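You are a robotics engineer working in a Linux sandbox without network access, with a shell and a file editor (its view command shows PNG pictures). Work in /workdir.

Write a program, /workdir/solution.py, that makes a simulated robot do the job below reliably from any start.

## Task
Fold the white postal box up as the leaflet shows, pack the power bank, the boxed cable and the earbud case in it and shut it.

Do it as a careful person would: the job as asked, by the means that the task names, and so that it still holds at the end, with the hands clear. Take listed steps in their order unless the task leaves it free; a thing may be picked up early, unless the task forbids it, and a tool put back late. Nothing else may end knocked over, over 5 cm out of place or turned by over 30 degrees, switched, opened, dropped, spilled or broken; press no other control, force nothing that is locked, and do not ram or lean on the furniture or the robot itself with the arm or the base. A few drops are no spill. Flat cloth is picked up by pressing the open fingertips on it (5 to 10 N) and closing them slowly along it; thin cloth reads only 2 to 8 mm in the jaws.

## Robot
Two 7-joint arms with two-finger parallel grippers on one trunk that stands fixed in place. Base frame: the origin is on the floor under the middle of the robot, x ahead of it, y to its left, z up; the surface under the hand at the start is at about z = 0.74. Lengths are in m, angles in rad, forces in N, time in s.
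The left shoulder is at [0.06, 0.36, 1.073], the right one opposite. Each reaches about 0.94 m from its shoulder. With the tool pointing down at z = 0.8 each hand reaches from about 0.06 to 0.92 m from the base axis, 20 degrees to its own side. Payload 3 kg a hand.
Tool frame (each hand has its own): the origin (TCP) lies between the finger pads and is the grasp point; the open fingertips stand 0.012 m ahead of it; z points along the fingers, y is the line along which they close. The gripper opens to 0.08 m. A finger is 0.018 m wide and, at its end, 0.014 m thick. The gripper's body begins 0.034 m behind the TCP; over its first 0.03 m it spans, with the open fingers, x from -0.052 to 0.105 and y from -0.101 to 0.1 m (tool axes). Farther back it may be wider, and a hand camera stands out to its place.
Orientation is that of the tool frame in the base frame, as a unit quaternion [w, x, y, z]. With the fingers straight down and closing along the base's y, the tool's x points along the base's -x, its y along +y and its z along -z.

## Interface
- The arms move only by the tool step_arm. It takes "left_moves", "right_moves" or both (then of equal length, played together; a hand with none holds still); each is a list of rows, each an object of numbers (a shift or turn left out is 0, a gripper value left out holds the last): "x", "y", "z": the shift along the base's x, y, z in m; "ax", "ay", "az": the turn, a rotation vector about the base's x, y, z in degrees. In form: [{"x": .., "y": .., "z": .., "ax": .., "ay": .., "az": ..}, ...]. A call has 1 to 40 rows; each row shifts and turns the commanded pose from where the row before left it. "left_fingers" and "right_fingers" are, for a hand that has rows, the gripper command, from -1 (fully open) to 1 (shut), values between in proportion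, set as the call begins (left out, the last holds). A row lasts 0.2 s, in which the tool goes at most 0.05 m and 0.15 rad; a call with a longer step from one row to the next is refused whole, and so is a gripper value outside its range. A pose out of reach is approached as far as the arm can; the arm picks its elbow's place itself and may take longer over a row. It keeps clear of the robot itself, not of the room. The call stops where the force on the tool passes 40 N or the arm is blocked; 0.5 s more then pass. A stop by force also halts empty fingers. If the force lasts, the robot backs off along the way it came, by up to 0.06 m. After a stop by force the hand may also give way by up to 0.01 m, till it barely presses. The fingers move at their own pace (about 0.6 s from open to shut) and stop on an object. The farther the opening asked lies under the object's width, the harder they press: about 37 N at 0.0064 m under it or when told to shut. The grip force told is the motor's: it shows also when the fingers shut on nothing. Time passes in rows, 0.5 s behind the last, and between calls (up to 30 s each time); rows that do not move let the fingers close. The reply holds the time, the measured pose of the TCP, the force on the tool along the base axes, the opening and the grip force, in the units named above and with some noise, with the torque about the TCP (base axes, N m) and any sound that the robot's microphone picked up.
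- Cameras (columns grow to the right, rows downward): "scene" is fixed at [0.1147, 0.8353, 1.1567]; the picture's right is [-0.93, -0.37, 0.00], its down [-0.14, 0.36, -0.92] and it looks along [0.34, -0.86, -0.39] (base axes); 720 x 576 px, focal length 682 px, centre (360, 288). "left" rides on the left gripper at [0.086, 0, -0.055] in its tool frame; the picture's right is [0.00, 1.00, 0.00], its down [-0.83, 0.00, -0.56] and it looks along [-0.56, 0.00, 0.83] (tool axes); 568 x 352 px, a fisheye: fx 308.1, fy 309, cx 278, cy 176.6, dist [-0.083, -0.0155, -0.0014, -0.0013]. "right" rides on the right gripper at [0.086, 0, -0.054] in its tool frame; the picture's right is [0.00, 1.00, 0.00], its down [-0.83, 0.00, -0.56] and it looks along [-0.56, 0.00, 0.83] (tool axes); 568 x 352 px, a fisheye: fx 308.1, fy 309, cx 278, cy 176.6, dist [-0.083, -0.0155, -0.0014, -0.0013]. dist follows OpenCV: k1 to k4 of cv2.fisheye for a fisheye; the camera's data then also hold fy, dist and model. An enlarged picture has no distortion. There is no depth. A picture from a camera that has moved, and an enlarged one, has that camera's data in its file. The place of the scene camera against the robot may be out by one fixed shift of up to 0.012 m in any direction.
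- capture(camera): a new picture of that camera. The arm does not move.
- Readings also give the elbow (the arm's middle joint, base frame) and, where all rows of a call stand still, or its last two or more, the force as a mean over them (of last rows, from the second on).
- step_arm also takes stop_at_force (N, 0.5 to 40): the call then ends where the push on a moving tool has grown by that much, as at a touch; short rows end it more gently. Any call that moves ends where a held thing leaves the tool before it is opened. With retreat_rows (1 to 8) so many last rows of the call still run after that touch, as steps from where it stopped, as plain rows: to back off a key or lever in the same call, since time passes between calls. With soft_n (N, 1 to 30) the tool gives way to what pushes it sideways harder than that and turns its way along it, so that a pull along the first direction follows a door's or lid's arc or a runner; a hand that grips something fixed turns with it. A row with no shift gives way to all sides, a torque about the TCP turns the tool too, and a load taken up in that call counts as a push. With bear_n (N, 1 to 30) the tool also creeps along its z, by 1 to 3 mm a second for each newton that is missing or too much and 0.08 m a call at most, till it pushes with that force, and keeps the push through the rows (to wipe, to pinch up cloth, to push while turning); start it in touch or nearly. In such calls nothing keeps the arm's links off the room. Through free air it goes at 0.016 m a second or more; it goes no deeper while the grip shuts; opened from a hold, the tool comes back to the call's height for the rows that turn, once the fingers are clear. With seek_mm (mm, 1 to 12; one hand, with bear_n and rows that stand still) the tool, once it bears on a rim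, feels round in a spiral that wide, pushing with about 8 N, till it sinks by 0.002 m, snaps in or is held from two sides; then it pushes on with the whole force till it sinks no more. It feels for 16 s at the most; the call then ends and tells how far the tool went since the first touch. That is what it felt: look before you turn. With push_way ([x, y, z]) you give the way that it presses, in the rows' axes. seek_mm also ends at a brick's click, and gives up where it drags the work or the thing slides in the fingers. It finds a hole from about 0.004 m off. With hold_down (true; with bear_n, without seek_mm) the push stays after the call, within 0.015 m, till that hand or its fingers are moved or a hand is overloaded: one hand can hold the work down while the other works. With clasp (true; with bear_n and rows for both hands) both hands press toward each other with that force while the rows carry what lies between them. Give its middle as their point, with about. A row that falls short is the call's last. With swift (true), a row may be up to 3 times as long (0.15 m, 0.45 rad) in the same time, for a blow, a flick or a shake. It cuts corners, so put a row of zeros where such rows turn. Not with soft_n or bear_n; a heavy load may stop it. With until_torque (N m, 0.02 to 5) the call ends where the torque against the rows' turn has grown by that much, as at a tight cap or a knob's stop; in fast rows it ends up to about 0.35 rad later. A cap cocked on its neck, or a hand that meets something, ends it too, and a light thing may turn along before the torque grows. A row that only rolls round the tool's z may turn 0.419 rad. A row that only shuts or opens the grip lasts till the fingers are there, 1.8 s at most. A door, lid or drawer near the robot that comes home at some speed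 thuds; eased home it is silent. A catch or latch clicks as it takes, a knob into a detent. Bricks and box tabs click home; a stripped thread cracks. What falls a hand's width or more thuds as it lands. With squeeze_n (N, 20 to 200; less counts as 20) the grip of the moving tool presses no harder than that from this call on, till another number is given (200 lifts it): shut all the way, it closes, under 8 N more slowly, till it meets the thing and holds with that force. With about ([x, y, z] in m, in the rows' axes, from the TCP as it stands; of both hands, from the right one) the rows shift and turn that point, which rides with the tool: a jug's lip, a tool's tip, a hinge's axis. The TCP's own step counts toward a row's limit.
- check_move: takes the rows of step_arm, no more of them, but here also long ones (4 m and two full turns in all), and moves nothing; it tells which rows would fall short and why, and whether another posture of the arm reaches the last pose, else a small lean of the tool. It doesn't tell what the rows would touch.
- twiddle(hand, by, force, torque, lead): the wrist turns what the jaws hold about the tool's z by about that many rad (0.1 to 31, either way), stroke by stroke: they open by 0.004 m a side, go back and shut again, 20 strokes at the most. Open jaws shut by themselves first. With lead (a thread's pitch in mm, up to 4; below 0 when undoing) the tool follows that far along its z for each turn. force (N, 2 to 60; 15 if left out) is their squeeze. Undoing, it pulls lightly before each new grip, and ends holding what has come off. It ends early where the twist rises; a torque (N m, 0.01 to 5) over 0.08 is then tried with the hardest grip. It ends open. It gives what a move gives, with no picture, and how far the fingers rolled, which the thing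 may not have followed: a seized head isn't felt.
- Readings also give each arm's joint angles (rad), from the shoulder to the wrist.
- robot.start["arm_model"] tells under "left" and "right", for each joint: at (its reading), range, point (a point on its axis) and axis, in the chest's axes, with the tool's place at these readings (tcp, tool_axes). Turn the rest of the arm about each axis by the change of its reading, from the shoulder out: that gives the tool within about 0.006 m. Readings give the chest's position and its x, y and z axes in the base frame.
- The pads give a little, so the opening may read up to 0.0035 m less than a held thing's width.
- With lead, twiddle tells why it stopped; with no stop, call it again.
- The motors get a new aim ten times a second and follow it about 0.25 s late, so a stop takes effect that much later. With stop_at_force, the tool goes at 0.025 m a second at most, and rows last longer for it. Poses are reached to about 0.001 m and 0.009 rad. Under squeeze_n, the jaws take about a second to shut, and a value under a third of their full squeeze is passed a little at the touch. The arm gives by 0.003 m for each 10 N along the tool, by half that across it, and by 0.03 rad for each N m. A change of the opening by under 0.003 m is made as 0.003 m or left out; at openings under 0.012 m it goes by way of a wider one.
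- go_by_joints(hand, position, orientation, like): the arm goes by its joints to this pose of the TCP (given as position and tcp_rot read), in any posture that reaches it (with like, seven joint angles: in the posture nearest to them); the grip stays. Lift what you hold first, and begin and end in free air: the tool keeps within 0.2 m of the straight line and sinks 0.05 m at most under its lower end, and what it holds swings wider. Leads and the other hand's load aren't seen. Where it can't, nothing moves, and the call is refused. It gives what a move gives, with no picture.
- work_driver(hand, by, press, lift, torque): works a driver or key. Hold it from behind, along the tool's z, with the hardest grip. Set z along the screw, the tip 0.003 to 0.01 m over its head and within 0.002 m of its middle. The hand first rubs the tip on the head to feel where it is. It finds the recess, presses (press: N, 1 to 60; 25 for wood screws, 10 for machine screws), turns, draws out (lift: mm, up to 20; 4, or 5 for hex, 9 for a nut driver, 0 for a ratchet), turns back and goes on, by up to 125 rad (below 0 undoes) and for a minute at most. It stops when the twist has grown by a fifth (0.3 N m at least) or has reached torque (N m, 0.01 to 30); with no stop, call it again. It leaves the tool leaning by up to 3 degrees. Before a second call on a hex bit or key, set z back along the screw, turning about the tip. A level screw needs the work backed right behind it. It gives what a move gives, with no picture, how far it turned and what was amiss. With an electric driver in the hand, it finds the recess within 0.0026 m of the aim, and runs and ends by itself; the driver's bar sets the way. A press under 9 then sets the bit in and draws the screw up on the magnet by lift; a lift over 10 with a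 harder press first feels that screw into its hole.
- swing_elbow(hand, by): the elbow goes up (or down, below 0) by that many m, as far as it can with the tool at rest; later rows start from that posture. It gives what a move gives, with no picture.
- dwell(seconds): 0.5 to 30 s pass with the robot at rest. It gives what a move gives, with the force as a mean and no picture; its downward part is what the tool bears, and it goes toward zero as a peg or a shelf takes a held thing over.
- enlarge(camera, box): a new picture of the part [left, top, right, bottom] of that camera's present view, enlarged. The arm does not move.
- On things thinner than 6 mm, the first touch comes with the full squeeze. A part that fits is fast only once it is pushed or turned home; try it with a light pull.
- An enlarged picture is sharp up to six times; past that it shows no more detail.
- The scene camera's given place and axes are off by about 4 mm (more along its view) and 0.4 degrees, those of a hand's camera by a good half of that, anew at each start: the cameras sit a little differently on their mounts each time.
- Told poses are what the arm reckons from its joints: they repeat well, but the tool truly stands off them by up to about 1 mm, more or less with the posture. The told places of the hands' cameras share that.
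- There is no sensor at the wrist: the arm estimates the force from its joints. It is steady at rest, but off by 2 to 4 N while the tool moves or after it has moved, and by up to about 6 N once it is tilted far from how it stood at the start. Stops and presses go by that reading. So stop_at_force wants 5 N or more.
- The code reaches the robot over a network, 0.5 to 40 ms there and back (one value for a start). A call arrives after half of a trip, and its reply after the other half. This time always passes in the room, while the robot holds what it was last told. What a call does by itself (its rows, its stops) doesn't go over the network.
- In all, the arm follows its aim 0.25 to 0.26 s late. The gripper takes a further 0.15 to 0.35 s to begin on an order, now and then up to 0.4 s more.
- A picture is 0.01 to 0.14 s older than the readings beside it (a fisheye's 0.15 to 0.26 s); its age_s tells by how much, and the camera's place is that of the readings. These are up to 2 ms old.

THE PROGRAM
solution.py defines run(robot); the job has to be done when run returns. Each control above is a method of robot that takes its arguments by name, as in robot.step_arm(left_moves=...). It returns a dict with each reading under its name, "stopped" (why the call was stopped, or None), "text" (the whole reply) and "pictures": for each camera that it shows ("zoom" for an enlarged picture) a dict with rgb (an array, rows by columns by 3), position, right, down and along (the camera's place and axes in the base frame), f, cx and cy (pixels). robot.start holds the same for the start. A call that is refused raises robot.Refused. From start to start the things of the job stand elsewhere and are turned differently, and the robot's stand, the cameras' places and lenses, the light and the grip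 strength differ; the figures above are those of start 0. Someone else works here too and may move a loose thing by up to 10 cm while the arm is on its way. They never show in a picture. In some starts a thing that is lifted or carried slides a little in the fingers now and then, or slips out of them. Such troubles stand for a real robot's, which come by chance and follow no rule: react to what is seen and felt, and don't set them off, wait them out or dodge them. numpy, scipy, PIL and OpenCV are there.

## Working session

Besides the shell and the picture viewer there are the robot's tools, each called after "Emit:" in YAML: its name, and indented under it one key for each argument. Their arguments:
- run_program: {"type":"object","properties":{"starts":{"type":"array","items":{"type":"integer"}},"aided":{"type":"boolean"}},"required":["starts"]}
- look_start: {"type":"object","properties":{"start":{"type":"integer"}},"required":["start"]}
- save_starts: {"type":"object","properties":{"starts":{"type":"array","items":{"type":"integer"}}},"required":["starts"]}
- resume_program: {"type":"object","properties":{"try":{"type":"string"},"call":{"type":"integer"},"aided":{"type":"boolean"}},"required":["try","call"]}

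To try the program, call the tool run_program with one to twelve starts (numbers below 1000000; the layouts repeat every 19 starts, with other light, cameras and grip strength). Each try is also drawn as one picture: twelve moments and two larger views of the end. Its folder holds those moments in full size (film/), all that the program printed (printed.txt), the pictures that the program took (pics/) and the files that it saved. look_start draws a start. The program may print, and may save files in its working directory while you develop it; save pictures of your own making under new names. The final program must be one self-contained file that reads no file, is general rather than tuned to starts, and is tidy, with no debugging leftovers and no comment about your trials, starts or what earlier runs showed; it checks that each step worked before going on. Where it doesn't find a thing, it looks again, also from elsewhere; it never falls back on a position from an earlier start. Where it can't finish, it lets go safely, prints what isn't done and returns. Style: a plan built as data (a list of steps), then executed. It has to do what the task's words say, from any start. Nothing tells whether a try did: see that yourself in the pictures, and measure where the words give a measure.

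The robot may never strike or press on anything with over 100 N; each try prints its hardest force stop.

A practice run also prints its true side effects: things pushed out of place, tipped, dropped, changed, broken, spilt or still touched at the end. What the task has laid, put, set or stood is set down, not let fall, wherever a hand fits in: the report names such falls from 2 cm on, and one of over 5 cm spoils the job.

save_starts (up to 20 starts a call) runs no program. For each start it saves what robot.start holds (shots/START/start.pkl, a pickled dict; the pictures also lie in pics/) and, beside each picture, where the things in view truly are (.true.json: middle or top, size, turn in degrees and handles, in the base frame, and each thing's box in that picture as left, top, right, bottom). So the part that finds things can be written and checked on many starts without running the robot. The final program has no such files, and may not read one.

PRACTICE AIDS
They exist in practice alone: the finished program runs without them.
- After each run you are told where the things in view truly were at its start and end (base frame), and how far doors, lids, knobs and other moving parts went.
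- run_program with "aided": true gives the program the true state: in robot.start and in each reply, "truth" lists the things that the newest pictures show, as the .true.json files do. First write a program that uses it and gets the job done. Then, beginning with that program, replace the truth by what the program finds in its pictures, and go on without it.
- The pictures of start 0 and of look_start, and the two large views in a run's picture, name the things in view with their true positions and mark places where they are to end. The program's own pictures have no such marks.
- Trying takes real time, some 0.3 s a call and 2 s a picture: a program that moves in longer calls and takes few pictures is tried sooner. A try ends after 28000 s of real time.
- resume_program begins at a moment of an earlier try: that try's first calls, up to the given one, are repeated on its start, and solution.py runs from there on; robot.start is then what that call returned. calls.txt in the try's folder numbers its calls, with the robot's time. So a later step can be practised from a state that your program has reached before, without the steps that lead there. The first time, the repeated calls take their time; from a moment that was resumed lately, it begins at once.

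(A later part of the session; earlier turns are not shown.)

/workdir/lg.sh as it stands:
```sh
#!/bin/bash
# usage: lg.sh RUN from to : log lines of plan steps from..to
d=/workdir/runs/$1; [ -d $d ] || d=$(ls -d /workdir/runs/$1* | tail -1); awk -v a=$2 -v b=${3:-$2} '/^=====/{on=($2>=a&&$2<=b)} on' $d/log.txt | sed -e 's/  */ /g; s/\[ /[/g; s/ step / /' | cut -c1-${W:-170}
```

```bash
cd /workdir && for s in 6 14 3; do ./lg.sh 089_start$s 10 11 | awk '/PRINT (the|heard)/{print; exit} {print}' | grep -vE "AGREE|^[0-9]+ t[0-9]+ \*L .* o80 j6" | sed 's/ j6.*//; s/ o80 \*W/ W/; s/| x.*//; s/[fn]bear=[-0-9/]*//g' | cut -c1-125; done; ./lg.sh 088_start6 11 | grep -vE "AGREE|^[0-9]+ t[0-9]+ \*L .* o80 j6" | sed 's/ j6.*//; s/ o80 \*W/ W/; s/| x.*//; s/[fn]bear=[-0-9/]*//g' | cut -c1-125
```

```text
===== 10 raise the front wall call 246
247 t364 *W [-0.6 -157.5 83.2] F[-1 -1 -1] o45 L [2. 46. 3.5] F[-2 6 32] o80
248 t366 *W [-1. -156.2 4.5] F[0 0 0] o45 L [2.1 45.9 3.7] F[-2 5 31] o80
249 t371 *W [-0.2 -71.7 98.9] F[-2 -5 0] o45 L [2.2 45.9 3.7] F[-1 4 30] o80
250 t376 dwel L [2.2 45.8 3.7] F[-1 4 30] o80
251 t378 *W [-0.2 -141. 52.7] F[-1 -1 2] o45 L [2.2 45.8 3.7] F[-1 4 30] o80
252 t382 *W [-0.6 -125.7 171.3] F[1 -1 -1] o80 L [2.2 45.7 3.7] F[-1 4 30] o80
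 LOOK (253, 'left') [-1.8 -2.8 0.2] fwall=37/36  
===== 11 roll the inner wall in call 254
 LOOK (261, 'left') [-2. -3. -0.3]  
263 t393 *W [-0.8 -193.9 83.1] F[0 -1 1] o36 L [1.7 60.6 3.7] F[-1 1 26] o80
264 t394 *W [0. -173.6 24.5] F[-1 0 1] o36 L [1.8 60.7 3.7] F[0 1 25] o80
265 t399 *W [0.2 -90.5 68.6] F[-1 -3 -1] o36 L [1.8 60.5 3.7] F[0 1 25] o80
266 t402 *W [0.2 -62.9 57.3] F[-1 -5 3] o36 L [1.9 60.7 3.6] F[0 2 25] o80
267 t403 *W [0.3 -68.4 51.7] F[0 0 10] o37 L [1.9 60.7 3.6] F[0 1 25] o80
268 t404 *W [0.3 -66.5 45.2] F[1 1 9] o34 L [1.9 60.7 3.6] F[0 2 25] o80
269 t406 *W [0.2 -64.3 33.5] F[2 0 9] o32 L [1.9 60.7 3.6] F[0 1 26] o80
270 t406 *L [1.3 61.2 4. ] F[0 -1 -2] o80 stopped in row 2 (right hand): the force on the tool passed its limit at 40 N (the 
 PRINT the arm stopped: stopped in row 2 (right hand): the force on the tool passed its limit at 40 N (the readings are from 
===== 10 raise the front wall call 314
315 t455 L [4.3 45.9 3.5] F[0 7 28] W [1.8 -158.7 84.5] F[0 0 0] o45
316 t457 L [4.5 45.7 3.4] F[0 6 28] W [2. -156. 4.7] F[1 -1 2] o45
317 t463 L [4.5 45.3 3.4] F[0 5 28] W [1.9 -71. 99.1] F[2 -5 2] o45
318 t467 dwel L [4.4 45.2 3.4] F[0 5 28] o80
319 t469 L [4.6 44.9 3.6] F[0 5 28] W [1.2 -141. 52.8] F[0 0 2] o45
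320 t473 L [4.6 44.7 3.6] F[1 4 26] W [2. -126.4 171.5] F[0 0 0] o80
 LOOK (321, 'right') [-0.2 0.8 0.1] fwall=30/32  
===== 11 roll the inner wall in call 322
 LOOK (330, 'right') [-0.5 1.2 -0.3]  
332 t485 L [1. 62.4 3.5] F[-2 3 26] W [1.2 -194.4 84.4] F[1 0 1] o36
333 t487 L [1. 62.4 3.5] F[-2 3 26] W [1.4 -174.5 25.8] F[0 -1 2] o36
334 t492 L [1.2 62.4 3.7] F[-2 3 26] W [1.1 -91. 69.5] F[1 -2 1] o36
335 t495 L [1.1 62.5 3.5] F[-2 3 26] W [0.9 -63.1 58.8] F[2 -9 3] o36
336 t496 L [1.1 62.5 3.5] F[-1 2 25] W [1.1 -67.9 52.8] F[2 1 8] o37
337 t497 L [1.1 62.5 3.5] F[-1 2 25] W [0.9 -66.8 45.8] F[0 -3 8] o33
338 t500 L [1.1 62.5 3.5] F[-2 3 26] W [1.2 -64.5 34.3] F[1 -4 5] o32
341 t504 *W [1.2 -64.1 23.4] F[1 -1 4] o30
342 t507 *W [1.2 -63.9 16. ] F[1 -2 1] o29
343 t508 *W [0.7 -69.7 14.8] F[0 -2 1] o26
344 t510 *W [0.6 -72.9 15.1] F[3 0 0] o24
345 t511 *W [1.1 -75.1 16.2] F[1 0 1] o19
346 t513 *W [1. -73.3 13.6] F[2 0 0] o9
347 t515 *W [1.3 -73.5 6. ] F[-2 -1 12] o9
348 t517 *W [1.3 -73.7 5.9] F[1 -1 1] o40
 PRINT the tabs haven't clicked home
===== 10 raise the front wall call 210
211 t305 L [2.6 45.1 3.7] F[-2 7 28] W [-0.9 -158.4 84.8] F[-1 0 0] o45
212 t307 L [2.6 44.9 3.7] F[-2 7 28] W [-0.7 -156.4 5.5] F[0 0 0] o45
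213 t313 L [2.9 44.6 3.7] F[-2 6 28] W [-1.1 -72.1 99.3] F[-1 -4 0] o45
214 t318 dwel L [2.9 44.5 3.7] F[-2 6 28] o80
215 t320 L [2.9 44.4 3.8] F[-1 6 27] W [-0.3 -141.4 53.7] F[-3 -1 1] o45
216 t324 L [2.9 44.2 3.8] F[-1 6 28] W [-0.4 -125.7 172.4] F[0 0 0] o80
 LOOK (217, 'right') [-0.4 1.8 -0.2] fwall=33/34   
===== 11 roll the inner wall in call 218
 LOOK (226, 'right') [-0.4 1.5 -0.2]   
228 t335 L [1.5 62.1 3.8] F[-3 2 25] W [-1.6 -194.4 83.5] F[-2 -1 -1] o36
229 t337 L [1.6 62. 3.8] F[-3 3 25] W [-0.8 -174.4 25.4] F[-2 0 -1] o36
230 t342 L [1.7 62.1 4. ] F[-3 2 24] W [-0.8 -91.2 69.3] F[-2 -3 -1] o36
231 t344 L [1.7 62. 3.8] F[-2 2 24] W [-0.9 -63.7 58.5] F[-1 -6 2] o36
232 t346 L [1.7 62. 3.8] F[-2 2 24] W [-1. -68.2 53.1] F[-1 1 6] o37
233 t347 L [1.7 62. 3.8] F[-2 2 24] W [-0.9 -66.3 45.9] F[-4 -2 7] o34
234 t348 L [1.7 62. 3.8] F[-2 2 24] W [-0.9 -65.2 34.4] F[-1 -1 6] o33
237 t353 *W [-0.2 -63.6 24.3] F[0 1 6] o29
238 t355 *W [1. -65. 18.8] F[1 -2 9] o29
239 t357 *W [-0.1 -68.9 17. ] F[0 2 5] o24
240 t358 *W [0.3 -72.8 16.5] F[0 0 5] o19
241 t359 *W [-0.3 -75.3 16.6] F[-1 0 3] o11
242 t361 *W [0. -73.9 14.8] F[0 1 4] o9
243 t363 *W [0.7 -73.7 12.5] F[-6 -3 26] o9
244 t365 *W [0.4 -74.1 12.3] F[-1 0 0] o40
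 PRINT the tabs haven't clicked home
===== 11 roll the inner wall in call 251
 PRINT look 259 [-3. -5.8 -0.2] 
 LOOK (259, 'left') [-3. -5.8 -0.2]  
261 t387 *W [-0.7 -194.7 82.6] F[-2 -2 2] o36 L [1.8 61.5 3.5] F[-3 0 29] o80
262 t388 *W [0.1 -175.2 23.8] F[0 -1 1] o36 L [1.8 61.5 3.5] F[-2 0 28] o80
263 t393 *W [-0.1 -91.5 68.3] F[0 -4 -1] o35 L [2. 61.6 3.5] F[-2 0 28] o80
264 t396 *W [0. -64.4 56.6] F[-1 -7 1] o35 L [2. 61.8 3.5] F[-1 1 29] o80
265 t397 *W [0.4 -69.6 51.5] F[-1 0 13] o37 L [2. 61.8 3.5] F[-1 1 28] o80
266 t398 *W [0.4 -67. 44.9] F[-2 1 9] o34 L [2. 61.8 3.5] F[-1 0 28] o80
267 t400 *W [0.4 -65.1 33. ] F[0 -1 7] o33 L [2. 61.8 3.5] F[-1 0 29] o80
268 t401 W [0.4 -65.1 32.6] F[1 -1 7] o33 *L [1.4 64.5 79.9] F[2 -3 -1] o80
269 t402 W [0.3 -65.2 32.7] F[1 -1 6] o33 *L [0.8 188.5 79.6] F[-1 -2 1] o80
270 t404 *W [0.3 -63.8 22.6] F[-1 1 7] o30
271 t406 *W [0.4 -64.9 15.3] F[-1 -3 6] o30
272 t407 *W [0.2 -69.6 14.9] F[-1 -1 5] o26
273 t408 *W [0.9 -73.3 15.5] F[0 0 3] o22
274 t410 *W [0.6 -74.9 15.7] F[-2 -2 2] o11
275 t411 *W [0.1 -74.2 14.5] F[-2 -1 4] o9
276 t413 *W [1.2 -73.8 9.7] F[-6 -4 23] o10 click, click
 PRINT heard click, click
277 t415 *W [0.9 -73.7 9.5] F[-1 -1 -1] o40
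278 t419 *W [0.2 -126.7 170.7] F[-2 1 -1] o80
 LOOK (279, 'left') [0.4 0.3 0. ]  
```

```bash
cd /workdir; ls; ls dev; wc -l dev/core.py dev/eyes.py dev/fold.py; cat dev/core.py
```

```text
__pycache__
dev
lg.sh
mk.sh
mkd.sh
pics
pr.sh
res.sh
runs
shots
solution.py
start0
summ.py
core.py
core_old.py
dbg.py
e1.py
e10.py
e11.py
e12.py
e13.py
e14.py
e15.py
e16.py
e17.py
e18.py
e19.py
e2.py
e20.py
e21.py
e22.py
e23.py
e24.py
e25.py
e3.py
e4.py
e5.py
e6.py
e7.py
e8.py
e9.py
ed.py
eyes.py
eyes_new.py
eyes_v3.py
eyes_v4.py
fold.py
fold_old.py
fold_onehand.py
fold_v2.py
fold_v3.py
fold_v4.py
g1.py
g2.py
itemtest.py
k1.py
kin.py
kin2.py
lay.py
lib0.py
log.py
o1.py
o2.py
pinch.py
piv.py
post.py
redo.py
s1.py
show.py
t2.py
t3.py
t4.py
v1.py
v2.py
v3.py
vis0.py
vt.py
x1.py
x2.py
zoom.py
  141 dev/core.py
  260 dev/eyes.py
  785 dev/fold.py
 1186 total
"""Fold the postal box, pack the three things in it and shut it."""
from collections import namedtuple
from contextlib import suppress
from itertools import product

import cv2
import numpy as np
from scipy.ndimage import binary_fill_holes
from scipy.optimize import least_squares
from scipy.spatial.transform import Rotation

HANDS = ("left", "right")
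TABLE_Z = 0.74
DOWN = np.diag([-1.0, 1.0, -1.0])
ELBOW_UP = [0.0, -0.3, 0.0, 2.6, 0.0, 0.85, 0.0]
ELBOW_OUT = [-1.0, 0.65, 1.35, 2.5, -0.85, 0.85, 0.97]      # leaves room for the other wrist
TIP = 12            # the fingertips stand this far ahead of the TCP


def sin(degrees):
    return np.sin(np.radians(degrees))


def cos(degrees):
    return np.cos(np.radians(degrees))


def turn(axis, degrees):
    return Rotation.from_euler(axis, degrees, degrees=True).as_matrix()


def steps(first, last, most):
    """Values from first to last, both included, at most `most` apart."""
    return np.linspace(first, last, int(np.ceil(abs(last - first) / most)) + 1)


class Failed(Exception):
    """A step did not do what it should."""


class Slipped(Failed):
    """A move ended because what was between the jaws came free."""


# ---------------------------------------------------------------- moving the arms

class Arms:
    """Turns lists of poses (place in m, rotation matrix) into rows for step_arm."""

    def __init__(self, robot):
        self.robot = robot
        self.last, self.sounds = robot.start, ""
        self.aim = {hand: self.pose(hand) for hand in HANDS}

    def pose(self, hand):
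        w, x, y, z = self.last[hand + "_tcp_rot"]
        return np.array(self.last[hand + "_position"]), Rotation.from_quat([x, y, z, w]).as_matrix()

    def force(self, hand):
        return np.array(self.last[hand + "_force"])

    def opening(self, hand):
        return 1000 * self.last[hand + "_opening"]

    def rows(self, hand, poses, pace, spin):
        """The poses passed row by row, no more than `pace` mm and `spin` degrees apart."""
        out, (p, r) = [], self.aim[hand]
        for q, s in poses:
            w = Rotation.from_matrix(s @ r.T).as_rotvec()
            n = int(np.ceil(max(1e-6, 1000 * np.linalg.norm(q - p) / pace, np.degrees(np.linalg.norm(w)) / spin)))
            out += [(p + (q - p) * k / n, Rotation.from_rotvec(w * k / n).as_matrix() @ r) for k in range(1, n + 1)]
            p, r = q, s
        return out

    def deltas(self, hand, path):
        out, (p, r) = [], self.aim[hand]
        for q, s in path:
            w = Rotation.from_matrix(s @ r.T).as_rotvec(degrees=True)
            out.append(dict(zip(("x", "y", "z", "ax", "ay", "az"), map(float, (*(q - p), *w)))))
            p, r = q, s
        return out

    def move(self, goals, pace=40, spin=8, jaws=None, rest=0, **options):
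        """Takes each hand of `goals` through its poses; `jaws` gives openings in mm."""
        paths = {hand: self.rows(hand, poses or [self.aim[hand]], pace, spin) for hand, poses in goals.items()}
        length = max(map(len, paths.values())) + rest
        paths = {hand: path + [path[-1]] * (length - len(path)) for hand, path in paths.items()}
        for hand, width in (jaws or {}).items():
            options[hand + "_fingers"] = float(1 - width / 40)
        for i in range(0, length, 40):
            moves = {hand + "_moves": self.deltas(hand, path[i:i + 40]) for hand, path in paths.items()}
            self.last = self.robot.step_arm(**moves, **options)
            self.sounds += str(self.last.get("heard", ""))
            trouble = self.last["stopped"] or next((v for k, v in self.last.items() if "out of reach" in k), None)
            if trouble:
                self.aim.update({hand: self.pose(hand) for hand in paths})
                raise (Slipped if "left the tool" in trouble else Failed)("the arm stopped: %s" % trouble)
            self.aim.update({hand: path[i:i + 40][-1] for hand, path in paths.items()})

    def by_joints(self, hand, pose, posture, roll):
        """Takes the hand to the pose, if possible in that posture, with the wrist turned on by `roll` degrees."""
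        x, y, z, w = map(float, Rotation.from_matrix(pose[1]).as_quat())
        like = [*posture[:6], posture[6] + float(np.radians(roll))]
        try:
            self.last = self.robot.go_by_joints(hand=hand, position=pose[0].tolist(), orientation=[w, x, y, z], like=like)
            self.aim[hand] = self.pose(hand)
        except self.robot.Refused:
            self.move({hand: [pose]})

    def grip(self, hand, width, **options):
        self.move({hand: []}, jaws={hand: width}, **options)

    def wait(self, seconds):
        self.last = self.robot.dwell(seconds=seconds)


class Frame:
    """The box's own axes, in mm: origin on the table under the middle of its floor, x away from
    the robot, y toward the lid. With the lid on the robot's right they are a mirror image, and
    the two arms swap their parts."""

    def __init__(self, x, y, yaw):
        self.x, self.y, self.yaw = x, y, yaw
        self.mirror = 1 if cos(yaw) > 0 else -1
        self.origin = np.array([x, y, TABLE_Z])
        self.axes = turn("z", yaw) @ np.diag([self.mirror, 1, 1])
        self.lid_hand, self.front_hand = HANDS[::self.mirror]

    def world(self, point):
        return self.origin + np.asarray(point, float) @ self.axes.T / 1000

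    def local(self, point):
        return 1000 * (np.asarray(point, float) - self.origin) @ self.axes

    def pose(self, point, yaw, lean=(0, 0), part=(0, 0)):
        """The tool's pose that puts a part of the fingertips at `point`. The fingers point down, the
        camera is toward -x turned by `yaw`, and the wrist leans toward +x and +y by `lean` degrees.
        `part` is the way from the middle of the tips to that part, before the leaning."""
        tilt = turn("y", lean[0]) @ turn("x", -lean[1])
        place = np.asarray(point, float) - tilt @ [*part, -TIP]
        return self.world(place), self.axes @ tilt @ turn("z", yaw) @ DOWN @ np.diag([1, self.mirror, 1])
```

```bash
cd /workdir; cat dev/eyes.py
```

```text
# ---------------------------------------------------------------- the things, in mm

HALF = 1.4          # half the card's thickness; the creases lie this high over the table
ITEMS = {"earbud case": (56, 44), "power bank": (98, 46), "boxed cable": (92, 44)}
ITEM_HEIGHT = 21
TINTS = {           # log(red / blue) and log(red / green), less those of the table
    "table": (0, 0), "card": (-0.44, -0.21),
    "earbud case": (-0.87, -0.06), "power bank": (0.3, 0.55), "boxed cable": (-1.1, -0.82),
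}


def dotted(corners, gap=5):
    """Points all round a polygon, about `gap` apart."""
    ends = np.array(corners, float)
    return np.concatenate([a + (b - a) * t[:, None] for a, b in zip(ends, np.roll(ends, -1, 0))
                           for t in [np.linspace(0, 1, int(np.linalg.norm(b - a) / gap) + 1, endpoint=False)]])


def cut_blank():
    """For each panel: the panel it hangs on, a point of its crease, the way out from there, its rim."""
    panels = {}
    for name, parent, crease, half in (
            ("floor", None, 1, [(101.6, -76.6), (101.6, 76.6)]),
            ("front wall", "floor", -76.6, [(102, -121.6), (102, -76.6)]),
            ("wall top", "front wall", -121.6, [(97, -128.5), (97, -121.6)]),
            ("inner wall", "wall top", -128.5, [(39, -172), (39, -175), (72, -175), (72, -172), (96, -172), (96, -128.5)]),
            ("back wall", "floor", 76.6, [(101, 76.6), (101, 121.6)]),
            ("lid", "back wall", 121.6, [(97, 121.6), (97, 264.6)]),
            ("lid flap", "lid", 264.6, [(92, 264.6), (81.5, 301.5)])):
        panels[name] = parent, (0, crease), (0, np.sign(crease)), dotted(half + [(-x, y) for x, y in half[::-1]])
    for side, word in SIDES.items():
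        for name, parent, crease, corners in (
                ("side", "floor", (101.6, 0), [(101.6, -73.1), (146.5, -73.1), (146.5, 73.1), (101.6, 73.1)]),
                ("front ear", word + "side", (0, -73.1), [(104.5, -73.1), (104.5, -133), (136, -133), (145, -114), (145, -73.1)]),
                ("back ear", word + "side", (0, 73.1), [(104.5, 73.1), (145, 73.1), (145, 108), (136, 126), (104.5, 126)]),
                ("wing", "lid", (97, 0), [(97, 126), (108, 131), (120, 143), (134, 168), (134, 244), (97, 258)])):
            crease = np.multiply(crease, (side, 1))
            panels[word + name] = parent, crease, np.sign(crease), dotted(np.multiply(corners, (side, 1))[::side])
    return panels


SIDES = {1: "far ", -1: "near "}
PANELS = cut_blank()
PLACE = {"x": 0.01, "y": 0.01, "yaw": 3}
MOUNTS = {hand: ["%s camera %d" % (hand, i) for i in range(6)] for hand in HANDS}


def placed(state):
    return Frame(state["x"], state["y"], state["yaw"])


def folded(state):
    """Each panel's rim and normal in the base frame, with the box placed and folded as `state` says."""
    box = placed(state)
    moves, faces = {None: (box.axes, 1000 * box.origin + [0, 0, HALF])}, {}
    for name, (parent, crease, out, rim) in PANELS.items():
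        rot, shift = moves[parent]
        fold = cv2.Rodrigues(np.radians(state.get(name, 0)) * np.array([out[1], -out[0], 0.0]))[0]
        rot, shift = moves[name] = rot @ fold, shift + rot @ ((np.eye(3) - fold)[:, :2] @ crease)
        faces[name] = (rim @ rot[:, :2].T + shift) / 1000, rot[:, 2]
    return faces


def hanging_on(name):
    """The panel and all those that turn with it."""
    return [name] + [n for child, panel in PANELS.items() if panel[0] == name for n in hanging_on(child)]


# ---------------------------------------------------------------- seeing

Place = namedtuple("Place", "middle angle doubt")
CELL = 0.0025
WEIGHTS = (1, 0.03, -0.06)
GRID = np.stack(np.meshgrid(np.arange(0.1, 1.1, CELL), np.arange(-0.9, 0.9, CELL), indexing="ij"), -1)


def sample(image, pixels):
    pixels = pixels.astype(np.float32)
    return cv2.remap(image, pixels[..., 0], pixels[..., 1], cv2.INTER_LINEAR)


def block(pose, *spans):
    """Points that fill a block, given by its spans in mm along the axes of a tool at `pose`."""
    return pose[0] + np.stack(np.meshgrid(*(np.linspace(*span, 7) for span in spans)), -1).reshape(-1, 3) @ pose[1].T / 1000


def cells(points):
    """Column and row in GRID of points of the base frame."""
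    return np.round((np.asarray(points)[..., :2] - GRID[0, 0])[..., ::-1] / CELL).astype(np.int32)


class Picture:
    """A picture of a hand's camera, with its pixels sorted by their tint."""

    def __init__(self, hand, shot, state, hidden):
        """`hidden` lists clouds of points behind which nothing can be seen."""
        self.hand, self.shot = hand, shot
        rgb = shot["rgb"].astype(np.float32)
        self.blue = cv2.GaussianBlur(rgb[..., 2], (0, 0), 0.7)
        level = np.log(cv2.GaussianBlur(rgb, (0, 0), 0.9) + 4)
        tint, lit = level[..., :1] - level[..., :0:-1], level.max(-1) > np.log(32)
        cover = np.zeros(lit.shape, np.uint8)
        for cloud in hidden:
            ahead = cloud[(cloud - shot["position"]) @ shot["along"] > 0.01]
            if len(ahead):
                cv2.fillConvexPoly(cover, cv2.convexHull(np.int32(self.project(state, ahead))), 1)
        lit &= cover == 0
        warm = lit & (tint[..., 0] > 0.36) & (np.abs(tint[..., 1] - 0.45 * tint[..., 0]) < 0.1)
        tint = tint - (np.median(tint[warm], 0) if warm.any() else (0.55, 0.25))
        off = np.array([np.hypot(tint[..., 0] - a, 1.5 * (tint[..., 1] - b)) for a, b in TINTS.values()])
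        self.shows = {name: np.float32(lit & (off.argmin(0) == i) & (off[i] < (0.6 if name in ITEMS else 0.35))) for i, name in enumerate(TINTS)}

    def camera(self, state):
        """The camera's place and axes, corrected for how it sits on its mount."""
        axes = np.array([self.shot[key] for key in ("right", "down", "along")], float)
        error = np.array([state[key] for key in MOUNTS[self.hand]])
        return self.shot["position"] + error[:3] @ axes / 1000, cv2.Rodrigues(np.radians(error[3:]))[0] @ axes

    def project(self, state, points):
        (place, axes), shot = self.camera(state), self.shot
        seen = (points - place) @ axes.T
        off = np.linalg.norm(seen[..., :2], axis=-1, keepdims=True) + 1e-9
        angle = np.arctan2(off, seen[..., 2:])
        near = np.minimum(angle, 1.15)
        radius = angle * np.polyval([*shot["dist"][::-1], 1], near ** 2)
        return seen[..., :2] / off * radius * (shot["f"], shot["fy"]) + (shot["cx"], shot["cy"])

    def from_above(self, state, name, height, grid=GRID):
        """Where on a level plane, `height` mm over the table, the picture shows that tint."""
        points = np.dstack([grid, np.full(grid.shape[:2], TABLE_Z + height / 1000)])
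        return sample(self.shows[name], self.project(state, points)) > 0.5

    def standing(self, state, name, floor, grid):
        """Where that item stands on a level plane: its top shows there, and the table or the card doesn't show at its foot."""
        top, foot = floor + ITEM_HEIGHT - 3, floor + 7
        return self.from_above(state, name, top, grid) & ~self.from_above(state, "table", foot, grid) & ~self.from_above(state, "card", foot, grid)

    def rims(self, state, faces):
        """The rim, in pixels, of each panel's face toward the camera."""
        place = self.camera(state)[0]
        rims = [rim + np.sign((place - rim[0]) @ normal) * HALF / 1000 * normal for rim, normal in faces.values()]
        return np.split(self.project(state, np.concatenate(rims)), np.cumsum([len(rim) for rim in rims])[:-1])

    def outline(self, state):
        """All rim points, the way out of their panel, that panel's name, and which lie on the box's outline."""
        rims = self.rims(state, folded(state))
        cover, ways = np.zeros(self.blue.shape, np.float32), []
        for rim in rims:
            cv2.fillPoly(cover, [np.int32(8 * rim)], 1, shift=3)
            way = (np.roll(rim, -1, 0) - np.roll(rim, 1, 0))[:, ::-1] * (1, -1) * np.sign(cv2.contourArea(np.float32(rim), True))
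            ways.append(way / (np.linalg.norm(way, axis=1, keepdims=True) + 1e-9))
        points, ways, names = np.concatenate(rims), np.concatenate(ways), np.repeat(list(PANELS), list(map(len, rims)))
        return points, ways, names, sample(cover, points[:, None] + ways[:, None] * [[2.5], [6]]).max(1) < 0.2

    def edges(self, state, reach, panels):
        """For points on the outline: their numbers, the nearby edge from card to table, and the way out."""
        points, ways, names, outer = self.outline(state)
        along = np.arange(-reach - 3, reach + 3.1, 0.5)
        across = points[:, None] + ways[:, None] * along[:, None]
        card, table, blue = (sample(image, across) for image in (self.shows["card"], self.shows["table"], self.blue))
        drop = (blue[:, 5:-7] - blue[:, 7:-5]) * (card[:, :-12] > 0.5) * (table[:, 12:] > 0.5)
        best = (drop * (1 - 0.3 * np.abs(along[6:-6]) / reach)).argmax(1)
        weight = np.maximum(drop, 0) ** 2 * (np.abs(np.arange(drop.shape[1]) - best[:, None]) <= 2)
        found = np.flatnonzero(outer & np.isin(names, panels) & (weight.max(1) > 25))
        offset = weight[found] @ along[6:-6] / weight[found].sum(1)
        return found, points[found] + ways[found] * offset[:, None], ways[found]

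    def agreement(self, state, panels=tuple(PANELS)):
        """How many points of these panels' rims lie on an edge of the card, and how many pixels of their faces on card
        and on bare table. The outside of a wall is lit by the table and takes its tint, so that doesn't count against it."""
        faces, place = folded(state), self.camera(state)[0]
        cover, shaded = np.zeros((2, *self.blue.shape), np.uint8)
        for pixels, (name, (rim, normal)) in zip(self.rims(state, faces), faces.items()):
            if name in panels:
                outside = normal @ (place - rim[0]) < 0 and normal[2] > -0.5
                cv2.fillPoly(shaded if outside else cover, [np.int32(8 * pixels)], 1, shift=3)
        points, ways, names, _ = self.outline(state)
        across = (points[:, None] + ways[:, None] * [[-2], [2]])[np.isin(names, panels)]
        card, table, blue = (sample(image, across) for image in (self.shows["card"], self.shows["table"], self.blue))
        step = np.clip(4 * np.abs(np.log((blue[:, 0] + 1) / (blue[:, 1] + 1))), 0, 1)
        return np.array([card[:, 0] @ (0.6 * table[:, 1] + 0.4 * step),
                         self.shows["card"][cover + shaded > 0].sum(), self.shows["table"][cover > shaded].sum()])


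def fitted(state, pictures, leeway, reaches=(8, 4, 2), panels=tuple(PANELS)):
    """The state that lays the box's outline best on the pictures; `leeway` tells how far each number may be off."""
    def changed(by):
        return {**state, **{key: state[key] + step * size for (key, size), step in zip(leeway.items(), by)}}

    def misfit(by):
        trial = changed(by)
        faces = folded(trial)
        return np.concatenate([0.7 * by] + [((np.concatenate(picture.rims(trial, faces))[found] - edge) * way).sum(1)
                                            for picture, (found, edge, way) in zip(pictures, edges)])

    by = np.zeros(len(leeway))
    for reach in reaches:
        edges = [picture.edges(changed(by), reach, panels) for picture in pictures]
        by = least_squares(misfit, by, loss="cauchy", f_scale=reach / 3, max_nfev=8).x
    return changed(by)


def find_box(state, pictures, yaws):
    """The state with the box moved to where its footprint matches the pictures best."""
    table = np.any([picture.from_above(state, "table", 2) for picture in pictures], 0)
    card = np.any([picture.from_above(state, "card", 2) for picture in pictures], 0)
    seen, best = np.float32(np.where(table, -1, card))[::2, ::2], (-np.inf, state)
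    for yaw in yaws:
        shape = np.zeros((140, 140), np.float32)
        for rim, _ in folded({**state, "x": 0, "y": 0, "yaw": yaw}).values():
            cv2.fillPoly(shape, [np.int32(np.round(rim[:, 1::-1] / (2 * CELL) + 70))], 1)
        template = 2 * shape - cv2.dilate(shape, np.ones((9, 9)))
        scores = cv2.filter2D(seen, -1, template, borderType=cv2.BORDER_CONSTANT)
        if scores.max() > best[0]:
            x, y = GRID[::2, ::2][np.unravel_index(scores.argmax(), scores.shape)]
            best = scores.max(), {**state, "x": x, "y": y, "yaw": yaw}
    return best[1]


def find_item(state, picture, name, within):
    """The item's middle, the direction of its length, and by how many mm its size is off; None if it isn't in view."""
    def largest_patch(grid, allowed):
        patch = np.uint8(picture.standing(state, name, 0, grid) & allowed)
        _, labels, stats, _ = cv2.connectedComponentsWithStats(cv2.morphologyEx(patch, cv2.MORPH_CLOSE, np.ones((5, 5))))
        return grid[labels == 1 + stats[1:, 4].argmax()] if len(stats) > 1 else None

    rough = largest_patch(GRID, within)
    if rough is None:
        return None
    grid = rough.mean(0) + np.stack(np.meshgrid(*[np.arange(-0.08, 0.08, 0.0006)] * 2, indexing="ij"), -1)
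    column, row = np.moveaxis(np.clip(cells(grid), 0, np.array(within.shape[::-1]) - 1), -1, 0)
    patch = largest_patch(grid, within[row, column])
    if patch is None:
        return None
    middle, size, angle = cv2.minAreaRect(np.float32(1000 * patch))
    doubt = np.abs(np.sort(size)[::-1] - ITEMS[name]).max()
    return Place(np.array(middle) / 1000, (angle + 90 * (size[1] > size[0])) % 180, doubt) if doubt < 25 else None


def sticking_out(state, picture, name, pose):
    """How far the item in the jaws of a tool at `pose` reaches toward the camera, in mm."""
    along = np.arange(0, 85)
    line = (pose[0] + along[:, None] / 1000 * pose[1][:, 0])[None, :, :2]
    return (along * picture.standing(state, name, 1000 * (pose[0][2] - TABLE_Z) - TIP - 6, line)).max()


def measured(state, pictures, moved):
    """The state brought up to date with the pictures; `moved` gives, for panels that were moved, the angles to try.
    Two panels are tried together, more of them one after the other."""
    loose = {panel for name in moved for panel in hanging_on(name)}
    state = fitted(state, pictures, PLACE, (20, 8, 3), [name for name in PANELS if name not in loose])
    groups = [list(moved)] if len(moved) == 2 else [[name] for name in moved]
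    for number, names in enumerate(groups):
        later = {panel for (name,) in groups[number + 1:] for panel in hanging_on(name)}
        panels = [panel for panel in PANELS if panel not in later]
        trials = ({**state, **dict(zip(names, angles))} for angles in product(*(range(*moved[name], 2 * len(names)) for name in names)))
        state = max(trials, key=lambda trial: sum(picture.agreement(trial, panels) for picture in pictures) @ WEIGHTS)
    return fitted(state, pictures, {**PLACE, **dict.fromkeys(moved, 4)}, (4, 2))
```

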